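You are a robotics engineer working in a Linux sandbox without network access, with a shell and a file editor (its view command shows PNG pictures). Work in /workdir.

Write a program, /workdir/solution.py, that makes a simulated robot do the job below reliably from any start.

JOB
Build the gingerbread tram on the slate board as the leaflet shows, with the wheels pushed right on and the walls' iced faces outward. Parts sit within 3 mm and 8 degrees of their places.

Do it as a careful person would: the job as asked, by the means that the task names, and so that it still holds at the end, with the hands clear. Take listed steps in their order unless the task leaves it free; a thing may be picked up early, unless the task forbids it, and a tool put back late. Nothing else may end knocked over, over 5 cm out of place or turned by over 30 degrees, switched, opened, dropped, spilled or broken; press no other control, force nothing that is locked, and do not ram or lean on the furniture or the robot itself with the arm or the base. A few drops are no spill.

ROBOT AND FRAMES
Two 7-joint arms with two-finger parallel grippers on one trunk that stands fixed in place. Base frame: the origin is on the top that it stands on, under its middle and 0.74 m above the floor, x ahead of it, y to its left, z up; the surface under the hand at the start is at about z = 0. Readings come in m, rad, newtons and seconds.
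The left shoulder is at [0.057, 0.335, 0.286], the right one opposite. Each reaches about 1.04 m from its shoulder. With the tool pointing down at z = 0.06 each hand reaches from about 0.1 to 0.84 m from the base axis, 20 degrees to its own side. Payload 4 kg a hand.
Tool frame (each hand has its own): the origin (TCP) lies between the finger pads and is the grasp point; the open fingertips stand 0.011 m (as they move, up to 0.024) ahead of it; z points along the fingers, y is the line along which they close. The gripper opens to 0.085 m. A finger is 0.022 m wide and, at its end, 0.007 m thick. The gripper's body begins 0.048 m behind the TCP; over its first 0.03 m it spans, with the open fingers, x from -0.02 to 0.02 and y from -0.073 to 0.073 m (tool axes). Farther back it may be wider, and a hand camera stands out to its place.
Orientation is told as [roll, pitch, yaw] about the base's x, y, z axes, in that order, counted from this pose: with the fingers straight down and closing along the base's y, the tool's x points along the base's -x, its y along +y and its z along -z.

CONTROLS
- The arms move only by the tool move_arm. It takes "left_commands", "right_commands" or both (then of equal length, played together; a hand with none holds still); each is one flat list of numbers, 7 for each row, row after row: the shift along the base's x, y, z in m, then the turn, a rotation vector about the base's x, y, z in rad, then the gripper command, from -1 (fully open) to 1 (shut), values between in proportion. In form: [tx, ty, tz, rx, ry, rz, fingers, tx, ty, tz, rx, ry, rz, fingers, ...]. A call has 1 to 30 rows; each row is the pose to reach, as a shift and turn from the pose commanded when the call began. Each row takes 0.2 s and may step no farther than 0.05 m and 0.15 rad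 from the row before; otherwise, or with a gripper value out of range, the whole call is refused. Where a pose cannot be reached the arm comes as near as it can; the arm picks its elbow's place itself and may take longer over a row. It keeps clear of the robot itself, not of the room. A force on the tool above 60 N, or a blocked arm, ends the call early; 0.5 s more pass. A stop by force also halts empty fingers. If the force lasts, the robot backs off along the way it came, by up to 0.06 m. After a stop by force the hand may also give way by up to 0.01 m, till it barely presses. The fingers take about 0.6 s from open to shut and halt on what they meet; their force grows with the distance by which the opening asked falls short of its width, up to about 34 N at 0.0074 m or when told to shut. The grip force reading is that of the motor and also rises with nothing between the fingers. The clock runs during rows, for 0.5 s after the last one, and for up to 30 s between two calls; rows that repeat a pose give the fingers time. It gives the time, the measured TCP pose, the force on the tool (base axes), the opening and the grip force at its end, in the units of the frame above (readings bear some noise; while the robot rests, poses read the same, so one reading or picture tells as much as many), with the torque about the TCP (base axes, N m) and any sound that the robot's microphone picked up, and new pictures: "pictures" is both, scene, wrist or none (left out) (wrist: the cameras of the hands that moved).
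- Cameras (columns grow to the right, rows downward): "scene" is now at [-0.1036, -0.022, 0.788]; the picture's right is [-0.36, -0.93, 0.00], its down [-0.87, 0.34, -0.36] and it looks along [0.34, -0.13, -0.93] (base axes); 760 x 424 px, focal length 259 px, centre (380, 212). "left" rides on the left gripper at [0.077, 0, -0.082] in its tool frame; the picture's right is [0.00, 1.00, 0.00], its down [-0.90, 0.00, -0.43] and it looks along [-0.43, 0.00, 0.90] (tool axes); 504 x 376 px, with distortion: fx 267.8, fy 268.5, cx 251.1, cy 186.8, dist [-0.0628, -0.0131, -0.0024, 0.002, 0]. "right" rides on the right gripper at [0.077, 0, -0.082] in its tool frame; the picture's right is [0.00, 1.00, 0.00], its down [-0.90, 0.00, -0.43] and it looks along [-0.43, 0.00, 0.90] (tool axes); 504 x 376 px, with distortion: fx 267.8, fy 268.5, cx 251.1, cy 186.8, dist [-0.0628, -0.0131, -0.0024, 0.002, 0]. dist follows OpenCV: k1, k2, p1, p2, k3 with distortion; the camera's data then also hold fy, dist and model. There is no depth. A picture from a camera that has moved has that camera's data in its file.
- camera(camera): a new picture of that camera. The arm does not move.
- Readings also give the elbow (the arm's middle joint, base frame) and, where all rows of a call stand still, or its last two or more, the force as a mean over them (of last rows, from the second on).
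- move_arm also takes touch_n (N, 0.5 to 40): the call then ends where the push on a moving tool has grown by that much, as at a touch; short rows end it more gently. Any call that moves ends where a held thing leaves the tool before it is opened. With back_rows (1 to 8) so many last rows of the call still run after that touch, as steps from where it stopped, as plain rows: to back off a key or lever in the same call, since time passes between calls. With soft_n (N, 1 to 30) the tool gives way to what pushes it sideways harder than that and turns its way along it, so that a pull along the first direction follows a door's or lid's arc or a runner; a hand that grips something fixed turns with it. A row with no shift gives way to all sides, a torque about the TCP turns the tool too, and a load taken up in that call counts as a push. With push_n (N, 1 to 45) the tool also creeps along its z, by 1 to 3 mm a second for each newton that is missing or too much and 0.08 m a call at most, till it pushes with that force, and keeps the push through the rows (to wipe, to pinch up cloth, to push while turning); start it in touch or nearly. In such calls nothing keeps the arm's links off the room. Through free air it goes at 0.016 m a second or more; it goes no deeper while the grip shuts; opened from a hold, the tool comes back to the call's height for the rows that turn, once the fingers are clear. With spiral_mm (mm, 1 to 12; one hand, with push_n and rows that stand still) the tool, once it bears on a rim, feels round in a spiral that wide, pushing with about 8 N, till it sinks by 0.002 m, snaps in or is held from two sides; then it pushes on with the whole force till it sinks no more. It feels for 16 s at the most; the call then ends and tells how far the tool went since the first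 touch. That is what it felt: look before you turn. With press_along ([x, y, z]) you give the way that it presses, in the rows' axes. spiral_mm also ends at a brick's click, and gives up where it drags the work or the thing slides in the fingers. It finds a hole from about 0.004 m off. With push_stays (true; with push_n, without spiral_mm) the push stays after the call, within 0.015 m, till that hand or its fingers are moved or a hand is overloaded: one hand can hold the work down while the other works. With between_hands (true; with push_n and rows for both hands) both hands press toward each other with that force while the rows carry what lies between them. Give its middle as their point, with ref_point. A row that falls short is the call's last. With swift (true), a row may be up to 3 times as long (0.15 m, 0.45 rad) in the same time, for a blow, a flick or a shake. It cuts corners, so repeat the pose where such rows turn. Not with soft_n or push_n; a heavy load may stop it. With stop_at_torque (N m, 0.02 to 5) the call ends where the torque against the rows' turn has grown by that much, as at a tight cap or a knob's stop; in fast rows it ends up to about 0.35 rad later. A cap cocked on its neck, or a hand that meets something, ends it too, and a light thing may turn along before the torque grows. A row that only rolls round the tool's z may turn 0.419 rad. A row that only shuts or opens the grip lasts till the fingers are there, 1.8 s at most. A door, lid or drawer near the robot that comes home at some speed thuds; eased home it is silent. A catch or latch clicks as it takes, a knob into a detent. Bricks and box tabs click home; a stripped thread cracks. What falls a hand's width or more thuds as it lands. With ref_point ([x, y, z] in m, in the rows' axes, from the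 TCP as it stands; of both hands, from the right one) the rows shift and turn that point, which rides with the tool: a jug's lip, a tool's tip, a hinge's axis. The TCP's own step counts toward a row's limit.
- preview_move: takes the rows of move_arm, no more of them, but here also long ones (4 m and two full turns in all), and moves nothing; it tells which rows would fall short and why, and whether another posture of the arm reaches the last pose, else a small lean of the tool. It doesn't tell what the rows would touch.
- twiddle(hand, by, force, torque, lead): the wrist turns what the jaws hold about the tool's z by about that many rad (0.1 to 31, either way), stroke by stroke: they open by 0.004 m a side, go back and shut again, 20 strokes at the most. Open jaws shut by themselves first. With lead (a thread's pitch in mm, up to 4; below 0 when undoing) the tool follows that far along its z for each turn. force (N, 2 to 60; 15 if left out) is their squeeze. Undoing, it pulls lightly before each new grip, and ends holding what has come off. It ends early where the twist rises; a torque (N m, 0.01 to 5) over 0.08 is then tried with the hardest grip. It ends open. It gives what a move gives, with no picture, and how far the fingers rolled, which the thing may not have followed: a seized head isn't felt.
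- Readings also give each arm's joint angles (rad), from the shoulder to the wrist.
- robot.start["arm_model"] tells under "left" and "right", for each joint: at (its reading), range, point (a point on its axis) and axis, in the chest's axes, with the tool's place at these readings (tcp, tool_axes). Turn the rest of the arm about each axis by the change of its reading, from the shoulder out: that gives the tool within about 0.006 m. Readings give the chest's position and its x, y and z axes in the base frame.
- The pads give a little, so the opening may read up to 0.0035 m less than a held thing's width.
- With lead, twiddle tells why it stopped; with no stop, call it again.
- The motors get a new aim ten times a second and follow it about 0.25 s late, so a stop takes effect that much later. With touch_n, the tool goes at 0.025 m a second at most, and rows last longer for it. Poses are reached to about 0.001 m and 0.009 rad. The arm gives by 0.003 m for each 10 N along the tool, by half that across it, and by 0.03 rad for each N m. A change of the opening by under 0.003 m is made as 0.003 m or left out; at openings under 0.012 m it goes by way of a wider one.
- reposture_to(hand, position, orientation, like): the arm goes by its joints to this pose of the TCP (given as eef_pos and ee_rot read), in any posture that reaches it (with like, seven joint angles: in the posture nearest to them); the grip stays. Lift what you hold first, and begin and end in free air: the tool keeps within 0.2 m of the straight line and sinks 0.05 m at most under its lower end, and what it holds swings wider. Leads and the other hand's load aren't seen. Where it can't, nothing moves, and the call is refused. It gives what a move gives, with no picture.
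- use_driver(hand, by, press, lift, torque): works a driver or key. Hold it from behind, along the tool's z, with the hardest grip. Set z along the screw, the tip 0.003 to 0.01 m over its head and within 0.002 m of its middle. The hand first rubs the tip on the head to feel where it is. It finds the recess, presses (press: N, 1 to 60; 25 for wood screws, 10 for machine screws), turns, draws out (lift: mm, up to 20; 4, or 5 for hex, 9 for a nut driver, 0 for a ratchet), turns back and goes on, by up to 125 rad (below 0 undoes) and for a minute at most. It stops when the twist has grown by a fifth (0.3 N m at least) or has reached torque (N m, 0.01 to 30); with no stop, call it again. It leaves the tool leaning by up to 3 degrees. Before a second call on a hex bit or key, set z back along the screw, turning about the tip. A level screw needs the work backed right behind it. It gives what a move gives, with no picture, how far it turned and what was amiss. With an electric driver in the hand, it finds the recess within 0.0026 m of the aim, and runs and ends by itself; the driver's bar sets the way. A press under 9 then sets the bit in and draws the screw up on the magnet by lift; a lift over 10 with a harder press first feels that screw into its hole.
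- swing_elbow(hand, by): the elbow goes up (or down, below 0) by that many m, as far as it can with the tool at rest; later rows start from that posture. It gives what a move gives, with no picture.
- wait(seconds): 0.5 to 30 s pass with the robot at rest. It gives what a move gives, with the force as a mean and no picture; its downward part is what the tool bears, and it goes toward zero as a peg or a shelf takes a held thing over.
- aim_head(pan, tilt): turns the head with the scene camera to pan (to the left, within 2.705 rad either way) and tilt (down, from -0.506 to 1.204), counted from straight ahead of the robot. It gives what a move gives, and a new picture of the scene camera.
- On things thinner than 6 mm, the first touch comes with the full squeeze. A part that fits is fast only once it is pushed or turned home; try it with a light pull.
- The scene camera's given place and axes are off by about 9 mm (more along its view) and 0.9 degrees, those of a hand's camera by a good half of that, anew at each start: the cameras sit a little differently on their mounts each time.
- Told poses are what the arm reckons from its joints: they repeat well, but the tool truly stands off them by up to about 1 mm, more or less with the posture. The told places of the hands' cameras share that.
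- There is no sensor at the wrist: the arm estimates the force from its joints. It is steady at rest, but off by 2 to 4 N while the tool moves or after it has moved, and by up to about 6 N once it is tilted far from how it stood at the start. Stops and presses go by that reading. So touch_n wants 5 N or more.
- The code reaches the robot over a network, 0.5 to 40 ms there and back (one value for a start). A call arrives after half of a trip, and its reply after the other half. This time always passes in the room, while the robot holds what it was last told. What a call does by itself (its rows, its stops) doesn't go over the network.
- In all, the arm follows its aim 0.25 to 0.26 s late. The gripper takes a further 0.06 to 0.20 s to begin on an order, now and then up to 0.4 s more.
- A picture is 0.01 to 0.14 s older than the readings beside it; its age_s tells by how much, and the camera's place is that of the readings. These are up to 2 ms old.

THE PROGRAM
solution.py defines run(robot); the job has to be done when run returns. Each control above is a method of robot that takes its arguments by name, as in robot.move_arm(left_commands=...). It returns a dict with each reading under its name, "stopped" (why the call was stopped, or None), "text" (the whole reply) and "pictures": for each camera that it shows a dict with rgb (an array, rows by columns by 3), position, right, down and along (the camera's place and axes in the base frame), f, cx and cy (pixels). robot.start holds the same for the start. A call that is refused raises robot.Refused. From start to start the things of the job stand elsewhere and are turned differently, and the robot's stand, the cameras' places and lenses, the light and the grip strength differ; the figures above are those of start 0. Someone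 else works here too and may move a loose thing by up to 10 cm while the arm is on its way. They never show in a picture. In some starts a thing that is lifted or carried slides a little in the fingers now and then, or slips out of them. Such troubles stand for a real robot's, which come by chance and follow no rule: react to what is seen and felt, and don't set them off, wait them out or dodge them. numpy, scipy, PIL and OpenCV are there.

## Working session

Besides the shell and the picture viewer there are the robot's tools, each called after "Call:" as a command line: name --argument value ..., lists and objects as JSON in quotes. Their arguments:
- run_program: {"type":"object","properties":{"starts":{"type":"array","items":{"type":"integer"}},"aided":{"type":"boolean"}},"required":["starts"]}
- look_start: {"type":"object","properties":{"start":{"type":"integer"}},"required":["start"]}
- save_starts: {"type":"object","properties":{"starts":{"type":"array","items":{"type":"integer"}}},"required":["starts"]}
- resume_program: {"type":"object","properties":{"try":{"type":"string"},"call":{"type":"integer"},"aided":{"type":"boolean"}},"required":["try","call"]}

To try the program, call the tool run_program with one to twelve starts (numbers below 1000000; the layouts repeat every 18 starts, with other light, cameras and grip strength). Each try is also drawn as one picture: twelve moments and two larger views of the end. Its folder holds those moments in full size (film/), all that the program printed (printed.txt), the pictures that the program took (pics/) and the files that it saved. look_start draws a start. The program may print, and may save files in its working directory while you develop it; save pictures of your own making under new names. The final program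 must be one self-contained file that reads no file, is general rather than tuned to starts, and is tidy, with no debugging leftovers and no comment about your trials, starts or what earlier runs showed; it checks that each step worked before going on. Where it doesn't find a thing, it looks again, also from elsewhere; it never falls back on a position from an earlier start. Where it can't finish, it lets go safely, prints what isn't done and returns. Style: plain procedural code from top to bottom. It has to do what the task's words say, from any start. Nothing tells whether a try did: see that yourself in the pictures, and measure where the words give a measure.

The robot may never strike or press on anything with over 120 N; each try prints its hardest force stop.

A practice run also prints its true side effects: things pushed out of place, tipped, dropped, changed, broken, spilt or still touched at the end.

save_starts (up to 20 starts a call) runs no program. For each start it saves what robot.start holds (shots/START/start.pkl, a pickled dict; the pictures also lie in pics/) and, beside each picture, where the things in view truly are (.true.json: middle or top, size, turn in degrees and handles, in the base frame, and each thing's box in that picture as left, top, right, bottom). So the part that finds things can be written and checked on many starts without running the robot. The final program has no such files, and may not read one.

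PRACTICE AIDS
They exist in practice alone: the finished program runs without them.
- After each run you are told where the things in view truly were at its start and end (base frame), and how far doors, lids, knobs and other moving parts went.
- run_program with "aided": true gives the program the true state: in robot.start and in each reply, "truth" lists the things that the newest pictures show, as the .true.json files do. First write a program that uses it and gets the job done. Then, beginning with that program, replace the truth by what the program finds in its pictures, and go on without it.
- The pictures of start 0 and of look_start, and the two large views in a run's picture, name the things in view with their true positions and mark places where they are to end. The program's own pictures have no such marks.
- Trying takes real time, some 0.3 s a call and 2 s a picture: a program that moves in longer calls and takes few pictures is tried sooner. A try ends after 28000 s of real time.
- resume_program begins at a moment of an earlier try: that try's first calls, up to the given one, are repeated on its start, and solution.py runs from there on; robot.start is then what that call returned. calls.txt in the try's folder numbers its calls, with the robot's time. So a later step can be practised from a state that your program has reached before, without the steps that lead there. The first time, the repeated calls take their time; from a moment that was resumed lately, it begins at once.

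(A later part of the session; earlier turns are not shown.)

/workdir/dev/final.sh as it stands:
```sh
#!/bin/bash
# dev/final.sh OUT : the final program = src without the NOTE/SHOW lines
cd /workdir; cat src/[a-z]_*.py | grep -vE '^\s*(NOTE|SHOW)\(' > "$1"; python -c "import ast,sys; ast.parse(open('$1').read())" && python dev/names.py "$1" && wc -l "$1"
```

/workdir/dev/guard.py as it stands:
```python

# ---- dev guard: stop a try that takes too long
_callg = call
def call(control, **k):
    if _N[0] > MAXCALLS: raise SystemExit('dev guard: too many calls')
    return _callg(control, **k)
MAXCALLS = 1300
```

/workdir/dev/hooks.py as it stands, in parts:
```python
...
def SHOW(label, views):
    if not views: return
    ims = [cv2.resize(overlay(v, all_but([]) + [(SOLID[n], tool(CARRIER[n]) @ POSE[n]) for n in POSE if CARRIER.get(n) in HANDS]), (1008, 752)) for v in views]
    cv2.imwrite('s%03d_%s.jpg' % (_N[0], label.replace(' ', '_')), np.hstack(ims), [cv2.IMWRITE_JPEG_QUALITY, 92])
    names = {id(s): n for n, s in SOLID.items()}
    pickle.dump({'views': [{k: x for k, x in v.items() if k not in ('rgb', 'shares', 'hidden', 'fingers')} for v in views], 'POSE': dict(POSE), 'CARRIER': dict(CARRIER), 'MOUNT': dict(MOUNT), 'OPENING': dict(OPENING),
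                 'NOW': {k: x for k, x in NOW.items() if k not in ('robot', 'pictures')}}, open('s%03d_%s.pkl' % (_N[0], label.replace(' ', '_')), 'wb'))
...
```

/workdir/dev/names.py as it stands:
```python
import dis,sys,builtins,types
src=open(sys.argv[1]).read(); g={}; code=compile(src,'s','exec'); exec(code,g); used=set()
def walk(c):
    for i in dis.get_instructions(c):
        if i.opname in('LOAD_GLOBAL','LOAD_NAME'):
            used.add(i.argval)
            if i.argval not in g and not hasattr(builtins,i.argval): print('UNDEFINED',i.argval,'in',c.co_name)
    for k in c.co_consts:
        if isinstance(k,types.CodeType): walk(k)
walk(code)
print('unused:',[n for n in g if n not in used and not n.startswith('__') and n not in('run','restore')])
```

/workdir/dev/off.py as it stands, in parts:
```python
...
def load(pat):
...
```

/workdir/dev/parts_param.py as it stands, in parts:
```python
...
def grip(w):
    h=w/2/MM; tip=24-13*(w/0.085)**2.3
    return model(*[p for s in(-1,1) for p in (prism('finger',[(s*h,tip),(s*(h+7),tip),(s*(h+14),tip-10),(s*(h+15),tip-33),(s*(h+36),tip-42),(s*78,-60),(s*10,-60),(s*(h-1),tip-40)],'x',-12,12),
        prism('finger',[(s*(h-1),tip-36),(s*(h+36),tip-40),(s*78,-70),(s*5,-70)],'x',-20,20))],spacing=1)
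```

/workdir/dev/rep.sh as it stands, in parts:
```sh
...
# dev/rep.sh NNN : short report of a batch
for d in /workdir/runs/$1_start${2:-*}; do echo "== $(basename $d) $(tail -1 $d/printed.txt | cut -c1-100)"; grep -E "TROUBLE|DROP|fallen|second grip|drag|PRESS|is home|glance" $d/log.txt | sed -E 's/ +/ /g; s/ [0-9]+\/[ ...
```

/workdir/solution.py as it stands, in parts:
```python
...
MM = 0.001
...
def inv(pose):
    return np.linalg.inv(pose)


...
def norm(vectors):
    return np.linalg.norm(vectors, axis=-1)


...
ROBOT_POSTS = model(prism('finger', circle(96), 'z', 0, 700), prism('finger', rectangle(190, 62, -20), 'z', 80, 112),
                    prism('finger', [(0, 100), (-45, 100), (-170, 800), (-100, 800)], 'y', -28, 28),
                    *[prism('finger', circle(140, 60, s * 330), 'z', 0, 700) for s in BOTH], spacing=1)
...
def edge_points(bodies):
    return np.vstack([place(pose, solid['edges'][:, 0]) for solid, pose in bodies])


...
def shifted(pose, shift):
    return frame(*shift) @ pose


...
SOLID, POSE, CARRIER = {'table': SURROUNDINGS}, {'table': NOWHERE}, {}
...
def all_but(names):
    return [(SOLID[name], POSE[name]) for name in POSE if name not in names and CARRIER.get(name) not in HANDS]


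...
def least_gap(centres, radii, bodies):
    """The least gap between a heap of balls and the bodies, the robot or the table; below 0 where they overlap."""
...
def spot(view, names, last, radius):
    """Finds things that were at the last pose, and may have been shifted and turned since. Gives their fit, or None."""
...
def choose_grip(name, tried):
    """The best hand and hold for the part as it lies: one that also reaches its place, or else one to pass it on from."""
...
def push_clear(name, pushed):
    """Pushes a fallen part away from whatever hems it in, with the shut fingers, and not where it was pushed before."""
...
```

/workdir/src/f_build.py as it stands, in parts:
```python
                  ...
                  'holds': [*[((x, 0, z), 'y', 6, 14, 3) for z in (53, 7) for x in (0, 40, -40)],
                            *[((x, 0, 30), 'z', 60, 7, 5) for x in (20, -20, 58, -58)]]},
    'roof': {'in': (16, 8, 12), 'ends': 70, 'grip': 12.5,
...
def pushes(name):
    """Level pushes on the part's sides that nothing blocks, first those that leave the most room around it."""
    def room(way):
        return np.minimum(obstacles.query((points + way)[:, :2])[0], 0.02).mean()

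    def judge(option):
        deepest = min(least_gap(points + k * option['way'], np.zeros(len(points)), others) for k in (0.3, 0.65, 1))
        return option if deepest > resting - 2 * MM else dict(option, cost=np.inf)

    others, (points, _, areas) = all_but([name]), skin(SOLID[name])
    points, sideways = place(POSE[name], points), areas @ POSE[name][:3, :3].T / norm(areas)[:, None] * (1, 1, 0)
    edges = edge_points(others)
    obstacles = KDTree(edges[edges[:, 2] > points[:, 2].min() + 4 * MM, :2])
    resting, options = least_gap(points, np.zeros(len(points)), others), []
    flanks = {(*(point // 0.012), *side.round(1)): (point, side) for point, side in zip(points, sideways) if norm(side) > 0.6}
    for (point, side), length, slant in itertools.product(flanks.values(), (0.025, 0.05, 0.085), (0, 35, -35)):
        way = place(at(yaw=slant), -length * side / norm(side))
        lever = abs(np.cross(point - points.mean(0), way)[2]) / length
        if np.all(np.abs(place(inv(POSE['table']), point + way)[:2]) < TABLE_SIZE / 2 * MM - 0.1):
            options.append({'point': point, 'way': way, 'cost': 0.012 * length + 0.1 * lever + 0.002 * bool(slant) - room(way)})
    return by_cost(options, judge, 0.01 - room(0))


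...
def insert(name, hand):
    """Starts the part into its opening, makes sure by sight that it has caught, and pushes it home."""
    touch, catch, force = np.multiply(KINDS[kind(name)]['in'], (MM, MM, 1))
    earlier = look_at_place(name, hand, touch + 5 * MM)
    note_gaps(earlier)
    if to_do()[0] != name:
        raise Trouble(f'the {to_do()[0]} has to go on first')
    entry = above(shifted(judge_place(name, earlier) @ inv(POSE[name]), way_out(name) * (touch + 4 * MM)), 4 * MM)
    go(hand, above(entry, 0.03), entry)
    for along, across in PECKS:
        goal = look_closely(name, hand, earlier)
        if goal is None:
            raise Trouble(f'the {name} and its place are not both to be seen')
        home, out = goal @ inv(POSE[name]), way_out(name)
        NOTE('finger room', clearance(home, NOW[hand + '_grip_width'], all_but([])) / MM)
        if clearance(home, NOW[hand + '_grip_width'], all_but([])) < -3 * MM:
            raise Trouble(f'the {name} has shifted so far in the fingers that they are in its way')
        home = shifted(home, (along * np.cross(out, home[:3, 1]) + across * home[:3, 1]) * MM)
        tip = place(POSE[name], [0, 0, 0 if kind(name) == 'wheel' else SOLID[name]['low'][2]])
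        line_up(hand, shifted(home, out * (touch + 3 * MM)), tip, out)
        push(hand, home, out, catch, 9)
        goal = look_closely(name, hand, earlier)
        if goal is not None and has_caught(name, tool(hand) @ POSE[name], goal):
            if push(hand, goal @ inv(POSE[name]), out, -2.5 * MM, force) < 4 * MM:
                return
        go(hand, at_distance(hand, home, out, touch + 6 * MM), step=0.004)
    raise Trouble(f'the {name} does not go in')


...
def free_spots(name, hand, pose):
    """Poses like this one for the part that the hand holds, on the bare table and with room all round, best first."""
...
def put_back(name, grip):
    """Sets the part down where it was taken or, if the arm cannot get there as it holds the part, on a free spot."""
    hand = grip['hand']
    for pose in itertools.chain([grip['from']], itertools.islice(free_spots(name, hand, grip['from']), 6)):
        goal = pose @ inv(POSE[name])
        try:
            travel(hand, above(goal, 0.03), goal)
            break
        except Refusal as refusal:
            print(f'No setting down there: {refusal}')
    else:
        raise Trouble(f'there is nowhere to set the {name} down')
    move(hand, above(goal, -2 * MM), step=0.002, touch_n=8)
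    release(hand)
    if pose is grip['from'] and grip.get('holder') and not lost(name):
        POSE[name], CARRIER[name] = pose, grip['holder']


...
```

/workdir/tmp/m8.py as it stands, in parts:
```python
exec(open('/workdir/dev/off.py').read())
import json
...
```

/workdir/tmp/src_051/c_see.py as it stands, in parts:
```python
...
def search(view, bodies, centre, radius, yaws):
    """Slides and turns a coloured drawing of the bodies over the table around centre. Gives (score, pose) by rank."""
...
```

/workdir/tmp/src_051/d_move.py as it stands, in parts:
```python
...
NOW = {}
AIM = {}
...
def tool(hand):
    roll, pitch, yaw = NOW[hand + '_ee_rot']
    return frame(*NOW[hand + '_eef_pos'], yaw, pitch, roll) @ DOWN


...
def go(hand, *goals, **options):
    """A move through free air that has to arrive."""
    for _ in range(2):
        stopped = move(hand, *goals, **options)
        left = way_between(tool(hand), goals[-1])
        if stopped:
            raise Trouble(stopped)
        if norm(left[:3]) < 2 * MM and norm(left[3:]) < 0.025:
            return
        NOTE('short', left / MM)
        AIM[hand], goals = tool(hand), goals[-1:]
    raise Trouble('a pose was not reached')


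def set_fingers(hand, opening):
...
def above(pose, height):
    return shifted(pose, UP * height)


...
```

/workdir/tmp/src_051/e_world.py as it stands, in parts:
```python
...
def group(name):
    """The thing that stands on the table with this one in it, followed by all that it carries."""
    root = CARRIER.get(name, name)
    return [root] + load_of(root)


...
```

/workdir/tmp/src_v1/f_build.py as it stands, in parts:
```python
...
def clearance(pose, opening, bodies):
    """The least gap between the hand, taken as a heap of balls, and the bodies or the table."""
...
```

```bash
cd /workdir; for s in 134 150; do echo == $s; grep -E "fallen|drag" runs/054_start$s/log.txt | sed -E 's/ +/ /g; s/ \[\(.*//' | cut -c1-150 | tail -18 | head -12; done; echo; sed -n '/DROP pantograph/,$p' runs/054_start143/log.txt | grep -E "CHECK|TROUBLE|fallen|home|drag" | sed -E 's/ +/ /g; s/ \[\(.*//' | cut -c1-150 | head -14
```

```text
== 134
[741 1680/2259] fallen pantograph (0.84, 175) [136.44 365.75 2.88] up [-0.09 -1. 0.04]
[741 1680/2271] drag pantograph left 1.217 [-14.58 1.55 5.35] [ 21.22 -13.21 0. ] 0.611
[748 1704/2281] dragged [ 29.17 -17.87 0.05] [-1.2, 0.2, 1.5] None
[769 1734/2323] fallen pantograph (0.86, 183) [143.59 358.73 2.95] up [0.08 1. 0.03]
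[769 1734/2328] drag pantograph left 0.952 [18.75 1.55 10.81] [ 20.61 -14.15 0. ] 0.611
[776 1758/2337] dragged [ 28.21 -18.87 -0.07] [0.2, 1.7, 2.0] None
[797 1788/2377] fallen pantograph (0.9, 190) [143.76 358.65 3.11] up [0.09 1. 0. ]
[797 1788/2382] drag pantograph left 1.090 [-14.58 1.55 31.38] [-28.51 80.08 0. ] 0.611
[804 1818/2394] dragged [-31.16 88.18 0.4 ] [-1.2, -0.8, 1.1] None
[825 1850/2434] fallen pantograph (0.84, 201) [104.3 407.73 2.02] up [-0.07 -1. 0.05]
[825 1850/2442] drag pantograph left 0.896 [-10.41 1.55 36.32] [-24.73 -3.67 0. ] 0.611
[832 1875/2452] dragged [-33.52 -5.07 -0.01] [2.4, 2.8, 0.5] None
== 150
[521 1162/2095] fallen side wall 2 (0.67, 240) [377.69 -33.48 22.02] up [ 0. -0.73 0.68]
[521 1162/2125] drag side wall 2 right 0.891 [84. 0.03 48.67] [ 5.26 84.84 0. ] 0.349
[528 1196/2138] dragged [ 0.92 15.16 0.11] [0.4, -2.6, 0.2] stopped in row 7 (right hand): the force on the tool changed by as much as was asked; the 
[552 1240/2202] fallen side wall 2 (0.62, 200) [379.01 -32.6 22.2 ] up [-0. -0.78 -0.63]
[552 1240/2212] drag side wall 2 right 0.702 [84. 0.03 26.21] [ -1.01 -24.98 0. ] 0.349
[559 1280/2228] dragged [ -1.23 -33.81 -0.06] [0.3, 3.0, -1.1] None
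[583 1331/2298] fallen side wall 2 (0.72, 182) [378.47 -53.37 20.77] up [-0. -0.73 0.68]
[583 1331/2318] drag side wall 2 right 0.919 [84. 0.03 33.69] [ 1.58 24.95 0. ] 0.349
[590 1370/2331] dragged [ 2.28 33.44 -0.07] [0.5, -1.1, -0.5] None
[614 1416/2389] fallen side wall 2 (0.78, 166) [377.49 -32.85 20.98] up [ 0.01 -0.77 0.64]
[614 1416/2399] drag side wall 2 right 0.929 [84. 0.03 26.21] [ 1.08 24.98 0. ] 0.349
[622 1454/2412] dragged [ 1.88 33.86 -0.24] [0.1, -0.8, -1.6] None

[673 1410/1992] TROUBLE pantograph the held thing left the tool (harness)
[702 1453/2085] fallen pantograph (0.56, 162) [411.8 461.27 33.34] up [-0.02 0.07 1. ]
[702 1453/2087] is home pantograph -112.730 402.075
[735 1523/2171] CHECK pantograph [ -0.7 0.84 2.34 -16.51 3.57 -9.64] 0.590 121 True
[745 1544/2188] CHECK pantograph [ 0.27 -0.24 -1.03 -5.09 7.71 -7.47] 0.662 98 False
[745 1544/2189] TROUBLE pantograph the pantograph does not sit in its place
[772 1621/2274] fallen pantograph (0.52, 161) [386.27 61.74 150.15] up [-0.01 -0. 1. ]
[796 1675/2342] fallen pantograph (0.58, 77) [388.82 32.12 110.65] up [-0.72 -0.13 0.69]
[796 1675/2343] is home pantograph -34.842 35.164
[796 1675/2369] drag pantograph left 0.877 [-10.8 1.55 35.87] [-84.96 -2.54 0. ] 0.349
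[802 1719/2382] dragged [-93.83 -2.99 -0.24] [1.7, -2.0, -0.7] None
[803 1721/2383] TROUBLE pantograph the pantograph was hemmed in
[828 1764/2444] fallen pantograph (0.56, 156) [386.44 62.11 150.39] up [-0. 0.02 1. ]
[852 1820/2501] fallen pantograph (0.0, 0) [420.94 52.13 107.04] up [ 0.76 -0.55 -0.35]
```

```bash
cd /workdir; cat > tmp/m10.py <<'E'
import glob,re
for f in sorted(glob.glob('runs/0[45]*_start*/log.txt')):
    if int(f[5:8]) not in (45,46,48,51,54): continue
    out=[];name=None;hand=None
    for l in open(f):
        m=re.search(r"\] grip (\D+?)( \d)? \('(\w)",l)
        if m: name=m.group(1); hand=m.group(3)
        m=re.search(r'\] (width|firmer) (\S+) (\S+)',l)
        if m and float(m.group(2))<9: out.append('%s%s%s%.1f/%.0f'%(name[0],hand,'+' if m.group(1)=='firmer' else ':',float(m.group(2)),float(m.group(3))))
    print(f[5:8]+f[14:17],' '.join(out[:7]))
E
python tmp/m10.py | awk 'NR>24' | cut -c1-110; python tmp/m10.py | awk 'NR<=24' | grep -E "/(3[5-9]|4[0-9])" | cut -c1-110
```

```text
048112 el:5.9/11 sr:5.9/14 sr:5.9/14 pr:5.6/35
048114 el:6.1/14 sr:5.1/39 sr:4.8/38 pr:6.1/15
048122 el:5.3/39 sr:4.8/38 sr:5.3/39 pl:5.3/38
048123 sr:6.0/11 sr:5.7/28 pl:5.1/28
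048124 sr:4.8/39 sr:4.8/40 sr:4.4/39 pl:4.8/39
048125 sr:6.0/19 sr:5.5/18 pl:6.0/7
048126 sr:5.1/33 sr:4.8/33 pl:4.8/32
048127 sr:6.0/15 sr:4.4/40 pr:4.4/40
048128 el:5.6/24 sr:5.6/23 sr:5.6/23 pr:5.6/23
048129 el:5.2/30 sr:4.8/30 sr:6.0/12
048130 el:5.5/32 sr:5.3/32 sr:5.3/32 sr:5.3/12 pr:6.0/11
048131 sr:6.1/19 sr:6.1/19 sr:6.1/19 pl:6.1/18
051158 sr:5.9/6 sr+5.9/10 sr+5.6/22 sr:5.9/21 pl:5.9/7 pl+5.9/10 pl+5.9/22
051159 sr:6.0/22 sr:6.0/21 pl:6.0/20
051160 sr:4.8/36 sr:4.8/36 pl:5.3/36
051161 sr:5.5/23 sr:5.5/22 pl:5.5/22
051162 el:5.5/27 sr:6.1/10 sr+5.5/28 sr:5.1/27 pl:6.1/10 pl+5.1/26
051163 sr:4.8/32 sr:6.0/13 pr:6.0/11
051164 el:5.2/42 sr:4.4/41 sr:6.0/16 pr:6.0/14
051165 el:6.0/8 el+6.0/13 sr:6.0/12 sr:5.3/30 pr:6.0/11
051166 el:5.6/25 sr:5.9/10 sr+5.6/26 sr:5.6/26 sr:5.6/10 sr+5.6/25 pr:5.9/25
051167 sr:6.0/9 sr+6.0/9 sr+5.6/22 sr:5.6/23 pl:6.0/8 pl+5.6/22
051168 er:6.0/7 er+6.0/19 sr:6.0/8 sr+6.0/19 sr:5.5/19 pr:6.0/6 pr+6.0/19
051169 sl:4.3/41 sl:5.9/17 pl:5.9/14
054133 el:5.8/27 el:5.8/27 sr:6.1/9 sr+6.1/11 sr:5.0/28 sl:5.8/28 pl:5.0/27
054134 el:5.0/41 sr:4.3/40 sr:4.0/40 sr:4.7/41 pl:4.7/39
054138 sr:5.6/30 sr:4.8/29 pl:5.2/29 pl:4.8/28
054143 er:4.8/42 sr:4.8/42 sl:4.3/42 sr:4.3/42 pl:4.3/42 pl:4.1/41
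054145 sr:4.3/36 sr:4.8/36 sl:4.8/12 pr:6.0/14
054148 el:6.1/22 sr:6.1/22 sr:6.1/8 sr+6.1/22 pr:6.1/22 pl:6.1/22
054150 el:5.6/29 er:5.6/29 sr:5.9/10 sr+5.9/11 sr:4.9/29
054151 
054155 sr:5.0/35 sr:5.0/35 pl:6.1/13
054156 el:5.3/41 sr:5.9/16 sl:5.9/13 er:4.3/41 sr:5.9/15 sr:5.9/14 sr:4.3/41
054157 sr:5.6/33 sl:5.1/8 sl+5.1/12 sr:6.1/11 pl:6.1/11 pr:5.1/33
054176 el:5.6/27 sr:5.6/28 sr:6.0/11 sr:6.0/12 pl:5.6/27 pl:5.6/9 pl+5.6/28
045100 sr:5.3/36 sr:6.0/14
045102 sr:6.1/10 sr:4.9/35 pl:6.1/12
045109 sr:4.3/38 sr:4.7/39 pr:4.3/38
0457/l sr:4.8/38 sr:5.2/39 pl:4.4/38
046111 el:4.9/40 sr:5.9/16 sr:4.9/42
046112 el:5.9/12 sr:5.9/14 sr:5.3/35 sr:5.3/12
046114 el:6.1/12 sr:4.8/38 sr:4.5/39 pr:5.1/38
046116 el:5.1/40 sr:4.8/40 sr:6.1/16 pl:4.8/40
046117 sr:5.1/41 sr:5.9/16 pl:5.9/16
046118 sr:4.8/41 sr:6.0/17 pl:5.2/41
046120 sr:4.8/39 sr:4.8/38 pl:4.4/37
046121 sr:6.0/14 sr:6.0/15 pl:4.8/37
046122 sr:5.3/39 sr:4.8/39
```

```bash
cd /workdir; cat > tmp/m11.py <<'E'
import glob,re,collections
D=collections.defaultdict(list)
for f in sorted(glob.glob('runs/0[45]*_start*/log.txt')):
    if int(f[5:8]) not in (49,50,51,54): continue
    name=None
    for l in open(f):
        m=re.search(r"\] grip (\D+?)( \d)? \('(\w)",l)
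        if m: name=m.group(1)
        m=re.search(r'\] (width|firmer) (\S+) (\S+)',l)
        if m and float(m.group(2))>9: D[(name,round(float(m.group(2))/4)*4)].append((float(m.group(3)),m.group(1)[0],f[6:8]+'_'+f[14:17]))
for k,v in sorted(D.items()):
    v.sort(reverse=True); print(k,len(v),'median %.0f'%v[len(v)//2][0],' '.join('%.0f%s(%s)'%x for x in v[:6]))
E
python tmp/m11.py; sed -n '/come off\|GONE/,$p' runs/054_start156/log.txt | grep -E "grip|width|DROP|fallen|GONE|CHECK|PRESS" | sed -E 's/ +/ /g; s/ \[\(.*//' | cut -c1-130 | head -16
```

```text
('end wall', 60) 3 median 12 18w(54_143) 12w(54_150) 11w(50_153)
('end wall', 72) 106 median 12 19w(54_143) 18w(49_143) 18w(54_143) 18w(49_143) 17w(51_160) 17w(51_160)
('floor', 52) 65 median 14 23w(54_143) 20w(51_160) 20w(49_135) 18w(50_151) 17w(49_143) 17w(50_147)
('pantograph', 16) 1 median 21 21w(50_151)
('pantograph', 36) 1 median 11 11w(50_151)
('pantograph', 40) 3 median 0 3f(50_151) 0f(50_151) 0f(50_151)
('pantograph', 44) 3 median 0 0w(50_151) 0w(50_151) 0w(50_151)
('pantograph', 48) 16 median 11 17w(50_146) 17w(50_154) 16w(50_154) 14w(50_151) 14f(50_153) 12w(50_147)
('pantograph', 52) 1 median 8 8w(54_148)
('roof', 28) 122 median 9 18f(50_151) 18f(50_151) 17f(54_143) 16f(50_147) 15f(50_146) 15f(50_155)
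('roof', 32) 2 median 3 4w(51_161) 3w(51_168)
('roof', 56) 3 median 7 18f(50_155) 7w(49_136) 5w(50_155)
('side wall', 60) 2 median 14 22w(54_143) 14w(49_140)
('sign', 16) 14 median 8 12w(49_135) 10w(49_136) 10w(54_134) 10w(50_154) 9w(50_147) 8w(49_132)
('sign', 32) 145 median 7 13f(50_154) 13f(51_160) 12f(50_152) 12f(50_144) 12f(50_153) 12f(49_137)
('wheel', 12) 1 median 15 15w(54_133)
('wheel', 24) 5 median 18 19w(54_143) 19w(49_143) 18w(54_143) 18w(49_143) 18w(49_143)
('wheel', 28) 269 median 12 23w(54_143) 21w(49_143) 20w(49_135) 20f(50_152) 19w(54_143) 19w(51_160)
[718 1554/2585] GONE end wall 2
[743 1603/2631] fallen end wall 2 (0.78, 626) [ 340.46 -195.97 13.1 ] up [-0.11 -0.97 -0.23]
[743 1603/2634] grip end wall 2 ('right', 0, 0, 270, 0, 180) 3.648 False [ -0. -13.05 44. ]
[752 1627/2642] width 72.900 12.900 [2.0, -0.9, 2.0]
[755 1631/2650] second grip ('left', 1, 0, 330, 0, 0) 2.448 1.385
[765 1661/2669] width 4.300 40.900 [-0.9, 0.3, 0.9]
[792 1723/2723] CHECK end wall 2 [ 0.09 -0.13 -0.98 4.63 12.04 7.23] 0.648 57 True
[792 1723/2724] grip side wall 2 ('right', 0, 0, 0, 0, 180) 0.306 True [ 0. 0. 62.97]
[803 1747/2734] width 5.900 14.700 [1.6, -1.8, 0.7]
[807 1753/2738] DROP side wall 2 move_arm [ 525.8 -272.4 235.1] board [-218.15 -163.4 236.37]
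[835 1790/2783] fallen side wall 2 (0.96, 695) [ 523.63 -272.2 36.06] up [0. 0.01 1. ]
[835 1790/2785] grip side wall 2 ('right', 0, 0, 0, 0, 0) 0.548 True [ 0. 0. 62.97]
[844 1822/2795] width 5.900 14.000 [1.8, -2.6, -0.9]
[902 1934/2913] grip side wall 2 ('right', 0, 0, 0, 0, 180) 1.039 True [ 0. 0. 62.97]
[912 1955/2921] width 4.300 40.700 [0.8, -1.3, -0.2]
[995 2126/3116] grip side wall 2 ('right', 0, 0, 0, 0, 180) 1.469 True [ 0. 0. 62.97]
```

```bash
cd /workdir; python - <<'E'
def edit(p,pairs):
    s=open(p).read()
    for a,b in pairs:
        assert s.count(a)==1, a
        s=s.replace(a,b)
    open(p,'w').write(s)
edit('src/d_move.py',[("""        AIM[hand], goals = tool(hand), goals[-1:]
""","""        AIM[hand], goals = tool(hand), goals[-1:]
        if norm(NOW[hand + '_ft_force']) > 15:
            break
""")])
edit('src/f_build.py',[
("all_but([])) < -3 * MM:","all_but([])) < -1.2 * MM:"),
("*[((x, 0, 30), 'z', 60, 7, 5) for x in (20, -20, 58, -58)]","*[((x, 0, 30), 'z', 60, 7, 3.5) for x in (20, -20, 58, -58)]"),
('''if the arm cannot get there as it holds the part, on a free spot."""''','''if the hand cannot get there as it holds the part, on a free spot."""'''),
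("""free_spots(name, hand, grip['from']), 6)):
        goal = pose @ inv(POSE[name])
""","""free_spots(name, hand, grip['from']), 12)):
        goal = pose @ inv(POSE[name])
        if clearance(above(goal, 0.012), grip['opening'], all_but([])) < -1 * MM:
            continue
"""),
('''first those that leave the most room around it."""
    def room(way):
        return np.minimum(obstacles.query((points + way)[:, :2])[0], 0.02).mean()
''','''first those that leave it the most room, from the robot too."""
    def room(way):
        spots = (points + way)[:, :2]
        return np.minimum(obstacles.query(spots)[0], 0.02).mean() + 0.3 * min(posts.query(spots.mean(0))[0], 0.1)
'''),
("""    resting, options = least_gap(""","""    posts = KDTree(edge_points([(ROBOT_POSTS, np.eye(4))])[:, :2])
    resting, options = least_gap("""),
])
E
dev/build.sh dev/guard.py; cp solution.py tmp/devsol.py; cp tmp/solution_052.py solution.py; cat dev/off.py | head -30; ls runs/054_start134/*.pkl | tail -22 | xargs -n1 basename | tr '\n' ' '; ls runs/054_start151/*.pkl | tail -12 | xargs -n1 basename | tr '\n' ' '
```

```text
unused: []
1945 solution.py
import glob,sys
exec(open('/workdir/solution.py').read())
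def NOTE(*a): print(*[('%.3f' % x if isinstance(x, float) else x) for x in a])
def SHOW(*a): pass
def load(pat):
    d=pickle.load(open(sorted(glob.glob('/workdir/runs/'+pat+'*.pkl'))[0],'rb'))
    for D,k in((POSE,'POSE'),(CARRIER,'CARRIER'),(MOUNT,'MOUNT'),(NOW,'NOW'),(OPENING,'OPENING')): D.clear(); D.update(d.get(k,{}))
    POSE.setdefault("table",NOWHERE)
    for v in d['views']:
        v['rgb']=white_balanced(v['raw']); v['hidden']=[]
        if 'tool' in v:
            fix=v['camera']@inv(v['told']@MOUNT[v['hand']])
            T=v['tools']
            v['hidden']=[(SOLID[n],fix@T[h][0]@POSE[n]) for h in HANDS for n in load_of(h)]+[(gripper(T[h][1]),fix@T[h][0]) for h in HANDS]+[(WRIST,fix@T[other(v['hand'])][0])]
    return d['views']
def zoom(v,bodies,box,sc=5):
    """turned picture, box in turned 1x px"""
    im=overlay(v,bodies,sc); x0,y0,x1,y1=[t*sc for t in box]; return im[y0:y1,x0:x1]
def mont(ims,out='/workdir/tmp/a.png',cols=1):
    H=max(i.shape[0] for i in ims);W=max(i.shape[1] for i in ims)
    ims=[cv2.copyMakeBorder(np.ascontiguousarray(i),0,H-i.shape[0],0,W-i.shape[1],0) for i in ims]
    while len(ims)%cols: ims.append(np.zeros_like(ims[0]))
    cv2.imwrite(out,np.vstack([np.hstack(ims[i:i+cols]) for i in range(0,len(ims),cols)]))
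s741_pantograph_close.pkl s741_pantograph_fallen.pkl s760_around.pkl s769_around.pkl s769_pantograph_close.pkl s769_pantograph_fallen.pkl s788_around.pkl s797_around.pkl s797_pantograph_close.pkl s797_pantograph_fallen.pkl s816_around.pkl s825_around.pkl s825_pantograph_close.pkl s825_pantograph_fallen.pkl s844_around.pkl s853_around.pkl s853_pantograph_close.pkl s853_pantograph_fallen.pkl s872_around.pkl s881_around.pkl s881_pantograph_close.pkl s881_pantograph_fallen.pkl s203_wheel_3_place.pkl s210_wheel_3_place.pkl s212_wheel_3_place.pkl s215_wheel_3_trouble.pkl s224_wheel_3_place.pkl s227_wheel_3_trouble.pkl s233_wheel_3_trouble.pkl s242_wheel_3_place.pkl s245_wheel_3_trouble.pkl s251_wheel_3_trouble.pkl s260_wheel_3_place.pkl s261_wheel_3_trouble.pkl 
```

```bash
cd /workdir; sed -i "s#open('/workdir/solution.py')#open('/workdir/tmp/devsol.py')#" dev/off.py; cat > tmp/n1.py <<'E'
exec(open('/workdir/dev/off.py').read())
import time
mode=sys.argv[1]
if mode=='push':
    load(sys.argv[2]); name=sys.argv[3]; W=[]
    def NOTE(*a):
        if a[0]=='drag': W.append(a[5]*MM)
        if a[0] in('drag','grip'): print(*[('%.2f' % x if isinstance(x, float) else x) for x in a],flush=True)
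    travel=set_fingers=lambda *a,**k:None
    move=lambda *a,**k:None
    pushed=[]
    for k in range(4):
        if choose_grip(name,[],[]): break
        push_clear(name,pushed); POSE[name]=shifted(POSE[name],W[-1]); print('now',POSE[name][:3,3]/MM,flush=True)
else:
    def NOTE(*a): pass
    out=[]
    for f in sorted(glob.glob('/workdir/runs/%s/*_pick.pkl'%sys.argv[2])):
        load(f[14:-4]); name=f.split('/')[-1][5:-9].replace('_',' ')
        g=choose_grip(name,[],[]); goal=POSE[name]@g['turn']@g['hold']; CARRIER[name]=g['hand']
        out.append('%s %.1f'%(name,clearance(above(goal,0.012),g['opening'],all_but([]))/MM))
    print(sys.argv[2],', '.join(out))
E
(timeout 280 python tmp/n1.py push 054_start134/s741_pantograph_fallen pantograph > tmp/o1.txt 2>&1 &
timeout 280 python tmp/n1.py pick 051_start168 > tmp/o2.txt 2>&1 &
timeout 280 python tmp/n1.py pick 051_start169 > tmp/o3.txt 2>&1 &
timeout 280 python tmp/n1.py push "054_start148/s*_wheel_3_fallen" "wheel 3" > tmp/o4.txt 2>&1 &
timeout 280 python tmp/n1.py push "054_start155/s*_floor_fallen" "floor" > tmp/o5.txt 2>&1 &
wait); tail -n 12 tmp/o[1-5].txt
```

```text
==> tmp/o1.txt <==
drag pantograph left 1.17 [-14.58   1.55   5.35] [ 72.16 -44.92   0.  ] 0.61
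Traceback (most recent call last):
  File "/workdir/tmp/n1.py", line 14, in <module>
    push_clear(name,pushed); POSE[name]=shifted(POSE[name],W[-1]); print('now',POSE[name][:3,3]/MM,flush=True)
    ~~~~~~~~~~^^^^^^^^^^^^^
  File "<string>", line 1561, in push_clear
KeyError: 'left'

==> tmp/o2.txt <==
051_start168 wheel 1 5.8, wheel 2 27.4, wheel 3 27.8, wheel 4 27.6, floor 16.5, end wall 1 74.4, end wall 2 81.7, side wall 1 56.9, side wall 2 56.9, roof 21.6, sign 1 4.6, sign 2 16.7, pantograph 6.4

==> tmp/o3.txt <==
051_start169 wheel 1 26.8, wheel 2 27.2, wheel 3 27.9, wheel 4 27.3, floor 3.5, end wall 1 74.8, end wall 2 74.3, side wall 1 56.2, side wall 2 57.8, roof 21.3, sign 1 16.1, sign 2 4.2, pantograph 45.7

==> tmp/o4.txt <==
grip wheel 3 ('left', 0, 5, 0, 11.5, 180) 3.75 True [ 0.   11.5  20.99]

==> tmp/o5.txt <==
drag floor right -0.16 [ -9.26 -12.    19.99] [  9.06 -23.3    0.  ] 0.00
Traceback (most recent call last):
  File "/workdir/tmp/n1.py", line 14, in <module>
    push_clear(name,pushed); POSE[name]=shifted(POSE[name],W[-1]); print('now',POSE[name][:3,3]/MM,flush=True)
    ~~~~~~~~~~^^^^^^^^^^^^^
  File "<string>", line 1561, in push_clear
KeyError: 'right'
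```

```bash
cd /workdir; sed -i "s/    pushed=\[\]/    pushed=[]; AIM.update({h: tool(h) for h in HANDS})/" tmp/n1.py; (timeout 200 python tmp/n1.py push 054_start134/s741_pantograph_fallen pantograph > tmp/o1.txt 2>&1 &
timeout 200 python tmp/n1.py push "054_start155/s*_floor_fallen" "floor" > tmp/o5.txt 2>&1 &
timeout 200 python tmp/n1.py push "054_start150/s521_side_wall_2_fallen" "side wall 2" > tmp/o4.txt 2>&1 &
wait); tail -n 12 tmp/o[145].txt; grep -E "drag" runs/054_start155/log.txt | cut -c1-150
```

```text
==> tmp/o1.txt <==
drag pantograph left 1.17 [-14.58   1.55   5.35] [ 72.16 -44.92   0.  ] 0.61
now [198.   327.43   2.44]
grip pantograph ('right', 3, 1, 180, 0, 180) 4.20 False [ 0.   19.98 12.5 ]

==> tmp/o4.txt <==
drag side wall 2 right 0.89 [84.    0.03 48.67] [ 5.26 84.84  0.  ] 0.35
now [361.07  52.63   1.53]
drag side wall 2 left 0.90 [84.    0.03 48.67] [ 5.26 84.84  0.  ] 0.35
now [366.33 137.47   1.53]
drag side wall 2 left 0.87 [84.    0.03 48.67] [ 1.55 24.95  0.  ] 0.35
now [367.88 162.42   1.53]
drag side wall 2 right 0.55 [84.    0.03 41.18] [ 1.55 24.95  0.  ] 0.00
now [369.42 187.37   1.53]

==> tmp/o5.txt <==
drag floor right -0.16 [ -9.26 -12.    19.99] [  9.06 -23.3    0.  ] 0.00
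now [372.08 -63.86   0.24]
grip floor ('right', 1, 1, 0, 0, 180) 0.93 True [45.    0.   19.92]
[295 673/1062] drag floor right -0.157 [ -9.26 -12.    19.99] [  9.06 -23.3    0.  ] 0.000
[303 718/1081] dragged [ 12.66 -31.95  -0.22] [-1.3, 0.5, -1.1] None
```

```bash
cd /workdir; cat tmp/g3.py | head -50; cp -r src tmp/src_055a; python - <<'E'
def edit(p,pairs):
    s=open(p).read()
    for a,b in pairs:
        assert s.count(a)==1, a
        s=s.replace(a,b)
    open(p,'w').write(s)
edit('src/f_build.py',[
('''first those that leave it the most room, from the robot too."""
    def room(way):
        spots = (points + way)[:, :2]
        return np.minimum(obstacles.query(spots)[0], 0.02).mean() + 0.3 * min(posts.query(spots.mean(0))[0], 0.1)
''','''first those that leave the most room for fingers and hand."""
    def room(way):
        spots = (points + way)[:, :2]
        return np.mean(np.minimum(obstacles.query(spots)[0], 0.02) + 0.25 * np.minimum(things.query(spots)[0], 0.1))
'''),
("""    edges = edge_points(others)
    obstacles = KDTree(edges[edges[:, 2] > points[:, 2].min() + 4 * MM, :2])
    posts = KDTree(edge_points([(ROBOT_POSTS, np.eye(4))])[:, :2])
""","""    edges = edge_points([*others, (ROBOT_POSTS, np.eye(4))])
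    things, obstacles = KDTree(edges[:, :2]), KDTree(edges[edges[:, 2] > points[:, 2].min() + 4 * MM, :2])
"""),
])
E
dev/build.sh dev/guard.py; cp solution.py tmp/devsol.py; cp tmp/solution_052.py solution.py
(timeout 200 python tmp/n1.py push 054_start134/s741_pantograph_fallen pantograph > tmp/o1.txt 2>&1 &
timeout 200 python tmp/n1.py push "054_start155/s*_floor_fallen" "floor" > tmp/o5.txt 2>&1 &
timeout 200 python tmp/n1.py push "054_start150/s521_side_wall_2_fallen" "side wall 2" > tmp/o4.txt 2>&1 &
wait); tail -n 12 tmp/o[145].txt
```

```text
exec(open('/workdir/dev/off.py').read())
def NOTE(*a): pass
W={}
def travel(hand,a,p,q): W['w']=(q-p)[:3,3]; raise Trouble('planned')
rng=np.random.default_rng(int(sys.argv[1])); t0=time.time()
RESTS={'wheel':[at(),at(roll=90)],'floor':[at(),at(roll=180),at(roll=90)],'end wall':[at(roll=90),at(roll=-90),at(pitch=90)],'side wall':[at(roll=90),at(roll=-90),at()],'roof':[at(),at(roll=180)],'sign':[at(),at(roll=90),at(roll=180),at(pitch=90)],'pantograph':[at(roll=90),at(pitch=130)]}
surv=sorted(glob.glob('/workdir/runs/0{}_start*/*survey.pkl'.format('30')))
while time.time()-t0<int(sys.argv[2]):
    f=surv[rng.integers(len(surv))]; load(f[len('/workdir/runs/'):-4])
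    if lost('board'): continue
    k=int(rng.choice([2,3,4,5,6,7,8,9,10,11,12,12]))
    for n,pl,_ in STEPS[:k]: POSE[n],CARRIER[n]=POSE['board']@pl,'board'
    name=STEPS[k][0]; lose(name); pts=SOLID[name]['edges'][::3,0]
    for _ in range(200):
        r=rng.integers(len(RESTS[kind(name)])); long=KINDS[kind(name)]['ends']>0
        yaw=rng.normal()*(8 if long else 60)+(0 if long else 90*rng.integers(2))
        P=at(rng.uniform(-90,90)*(0.4 if long else 1),rng.uniform(-105,105),0,yaw)@RESTS[kind(name)][r]
        q=place(P,pts); c=(q.max(0)+q.min(0))/2
        P=shifted(P,[0,0,(0.015 if abs(c[1])<0.065 else 0.0002)-q[:,2].min()]); Q=POSE['board']@P
        if least_gap(place(Q,pts),np.zeros(len(pts)),all_but([name]))>-0.0006: break
    else: continue
    POSE[name]=Q; out=[]; t=time.time()
    for j in range(3):
        g=choose_grip(name,[])
        if g: out.append('grip%d%s'%(g['key'][1],'' if g['final'] else '+pass')); break
        W.clear()
        try: push_clear(name)
        except Trouble as e: pass
        if not W: out.append('NO PUSH'); break
        out.append('push%d,%d'%tuple(POSE['board'][:2,:2].T@W['w'][:2]/MM)); POSE[name]=shifted(POSE[name],W['w'])
    print('OK ' if g else 'BAD',f.split('/')[3][4:],name,'rest',r,'at %d,%d yaw %d'%(c[0]/MM,c[1]/MM,yaw),out,'%.0fs'%(time.time()-t),flush=True)
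unused: []
1944 solution.py
==> tmp/o1.txt <==
drag pantograph left 1.21 [-14.58   1.55   5.35] [ 42.45 -26.43   0.  ] 0.61
now [168.28 345.93   2.44]
grip pantograph ('left', 3, 0, 315, 11.5, 0) 6.31 False [ -4.59 -20.85  12.5 ]

==> tmp/o4.txt <==
drag side wall 2 right 0.89 [84.    0.03 48.67] [ 5.26 84.84  0.  ] 0.35
now [361.07  52.63   1.53]
drag side wall 2 left 0.90 [84.    0.03 48.67] [ 5.26 84.84  0.  ] 0.35
now [366.33 137.47   1.53]
drag side wall 2 left 0.87 [84.    0.03 48.67] [ 1.55 24.95  0.  ] 0.35
now [367.88 162.42   1.53]
drag side wall 2 right 0.55 [84.    0.03 41.18] [ 1.55 24.95  0.  ] 0.00
now [369.42 187.37   1.53]

==> tmp/o5.txt <==
drag floor right -0.16 [ -9.26 -12.    19.99] [  9.06 -23.3    0.  ] 0.00
now [372.08 -63.86   0.24]
grip floor ('right', 1, 1, 0, 0, 180) 0.93 True [45.    0.   19.92]
```

```bash
cd /workdir; cp tmp/src_055a/* src/; dev/final.sh solution.py; awk 'length>130' solution.py; grep -c "NOTE\|SHOW" solution.py; diff tmp/solution_052.py solution.py; cp solution.py tmp/solution_055.py
```

```text
unused: []
1846 solution.py
0
738a739,740
>         if norm(NOW[hand + '_ft_force']) > 15:
>             break
1172c1174
<                             *[((x, 0, 30), 'z', 60, 7, 5) for x in (20, -20, 58, -58)]]},
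---
>                             *[((x, 0, 30), 'z', 60, 7, 3.5) for x in (20, -20, 58, -58)]]},
1272,1273c1274,1277
< def choose_grip(name, tried):
<     """The best hand and hold for the part as it lies: one that also reaches its place, or else one to pass it on from."""
---
> def choose_grip(name, tried, barred):
>     """The best hand and hold for the part as it lies: one that also reaches its place, or else one to pass it on from.
> 
>     It shuns the grips that were tried, and the ways round in which a hand could not get there."""
1279a1284
>         cost += sum(hand == grip['hand'] and facing @ (start @ grip['hold'])[:3, 0] > 0.8 for hand, facing in barred)
1473c1478
<     """Level pushes on the part's sides that nothing blocks, first those that leave the most room around it."""
---
>     """Level pushes on the part's sides that nothing blocks, first those that leave it the most room, from the robot too."""
1475c1480,1481
<         return np.minimum(obstacles.query((points + way)[:, :2])[0], 0.02).mean()
---
>         spots = (points + way)[:, :2]
>         return np.minimum(obstacles.query(spots)[0], 0.02).mean() + 0.3 * min(posts.query(spots.mean(0))[0], 0.1)
1484a1491
>     posts = KDTree(edge_points([(ROBOT_POSTS, np.eye(4))])[:, :2])
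1637c1644
<         if clearance(home, NOW[hand + '_grip_width'], all_but([])) < -3 * MM:
---
>         if clearance(home, NOW[hand + '_grip_width'], all_but([])) < -1.2 * MM:
1727c1734
<     """Sets the part down where it was taken or, if the arm cannot get there as it holds the part, on a free spot."""
---
>     """Sets the part down where it was taken or, if the hand cannot get there as it holds the part, on a free spot."""
1729c1736
<     for pose in itertools.chain([grip['from']], itertools.islice(free_spots(name, hand, grip['from']), 6)):
---
>     for pose in itertools.chain([grip['from']], itertools.islice(free_spots(name, hand, grip['from']), 12)):
1730a1738,1739
>         if clearance(above(goal, 0.012), grip['opening'], all_but([])) < -1 * MM:
>             continue
1760c1769,1770
<     grip, tried, pushed, misses, searches, near = None, [], [], 0, 0, POSE['board'][:3, 3]
---
>     grip, misses, searches, near = None, 0, 0, POSE['board'][:3, 3]
>     tried, barred, pushed = [], [], []
1775c1785
<                 grip = choose_grip(name, tried)
---
>                 grip = choose_grip(name, tried, barred)
1798a1809
>             if grip and not misses:
1799a1811,1812
>             elif grip and isinstance(trouble, Refusal):
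>                 barred.append((grip['hand'], (POSE[name] @ grip['turn'] @ grip['hold'])[:3, 0]))
```

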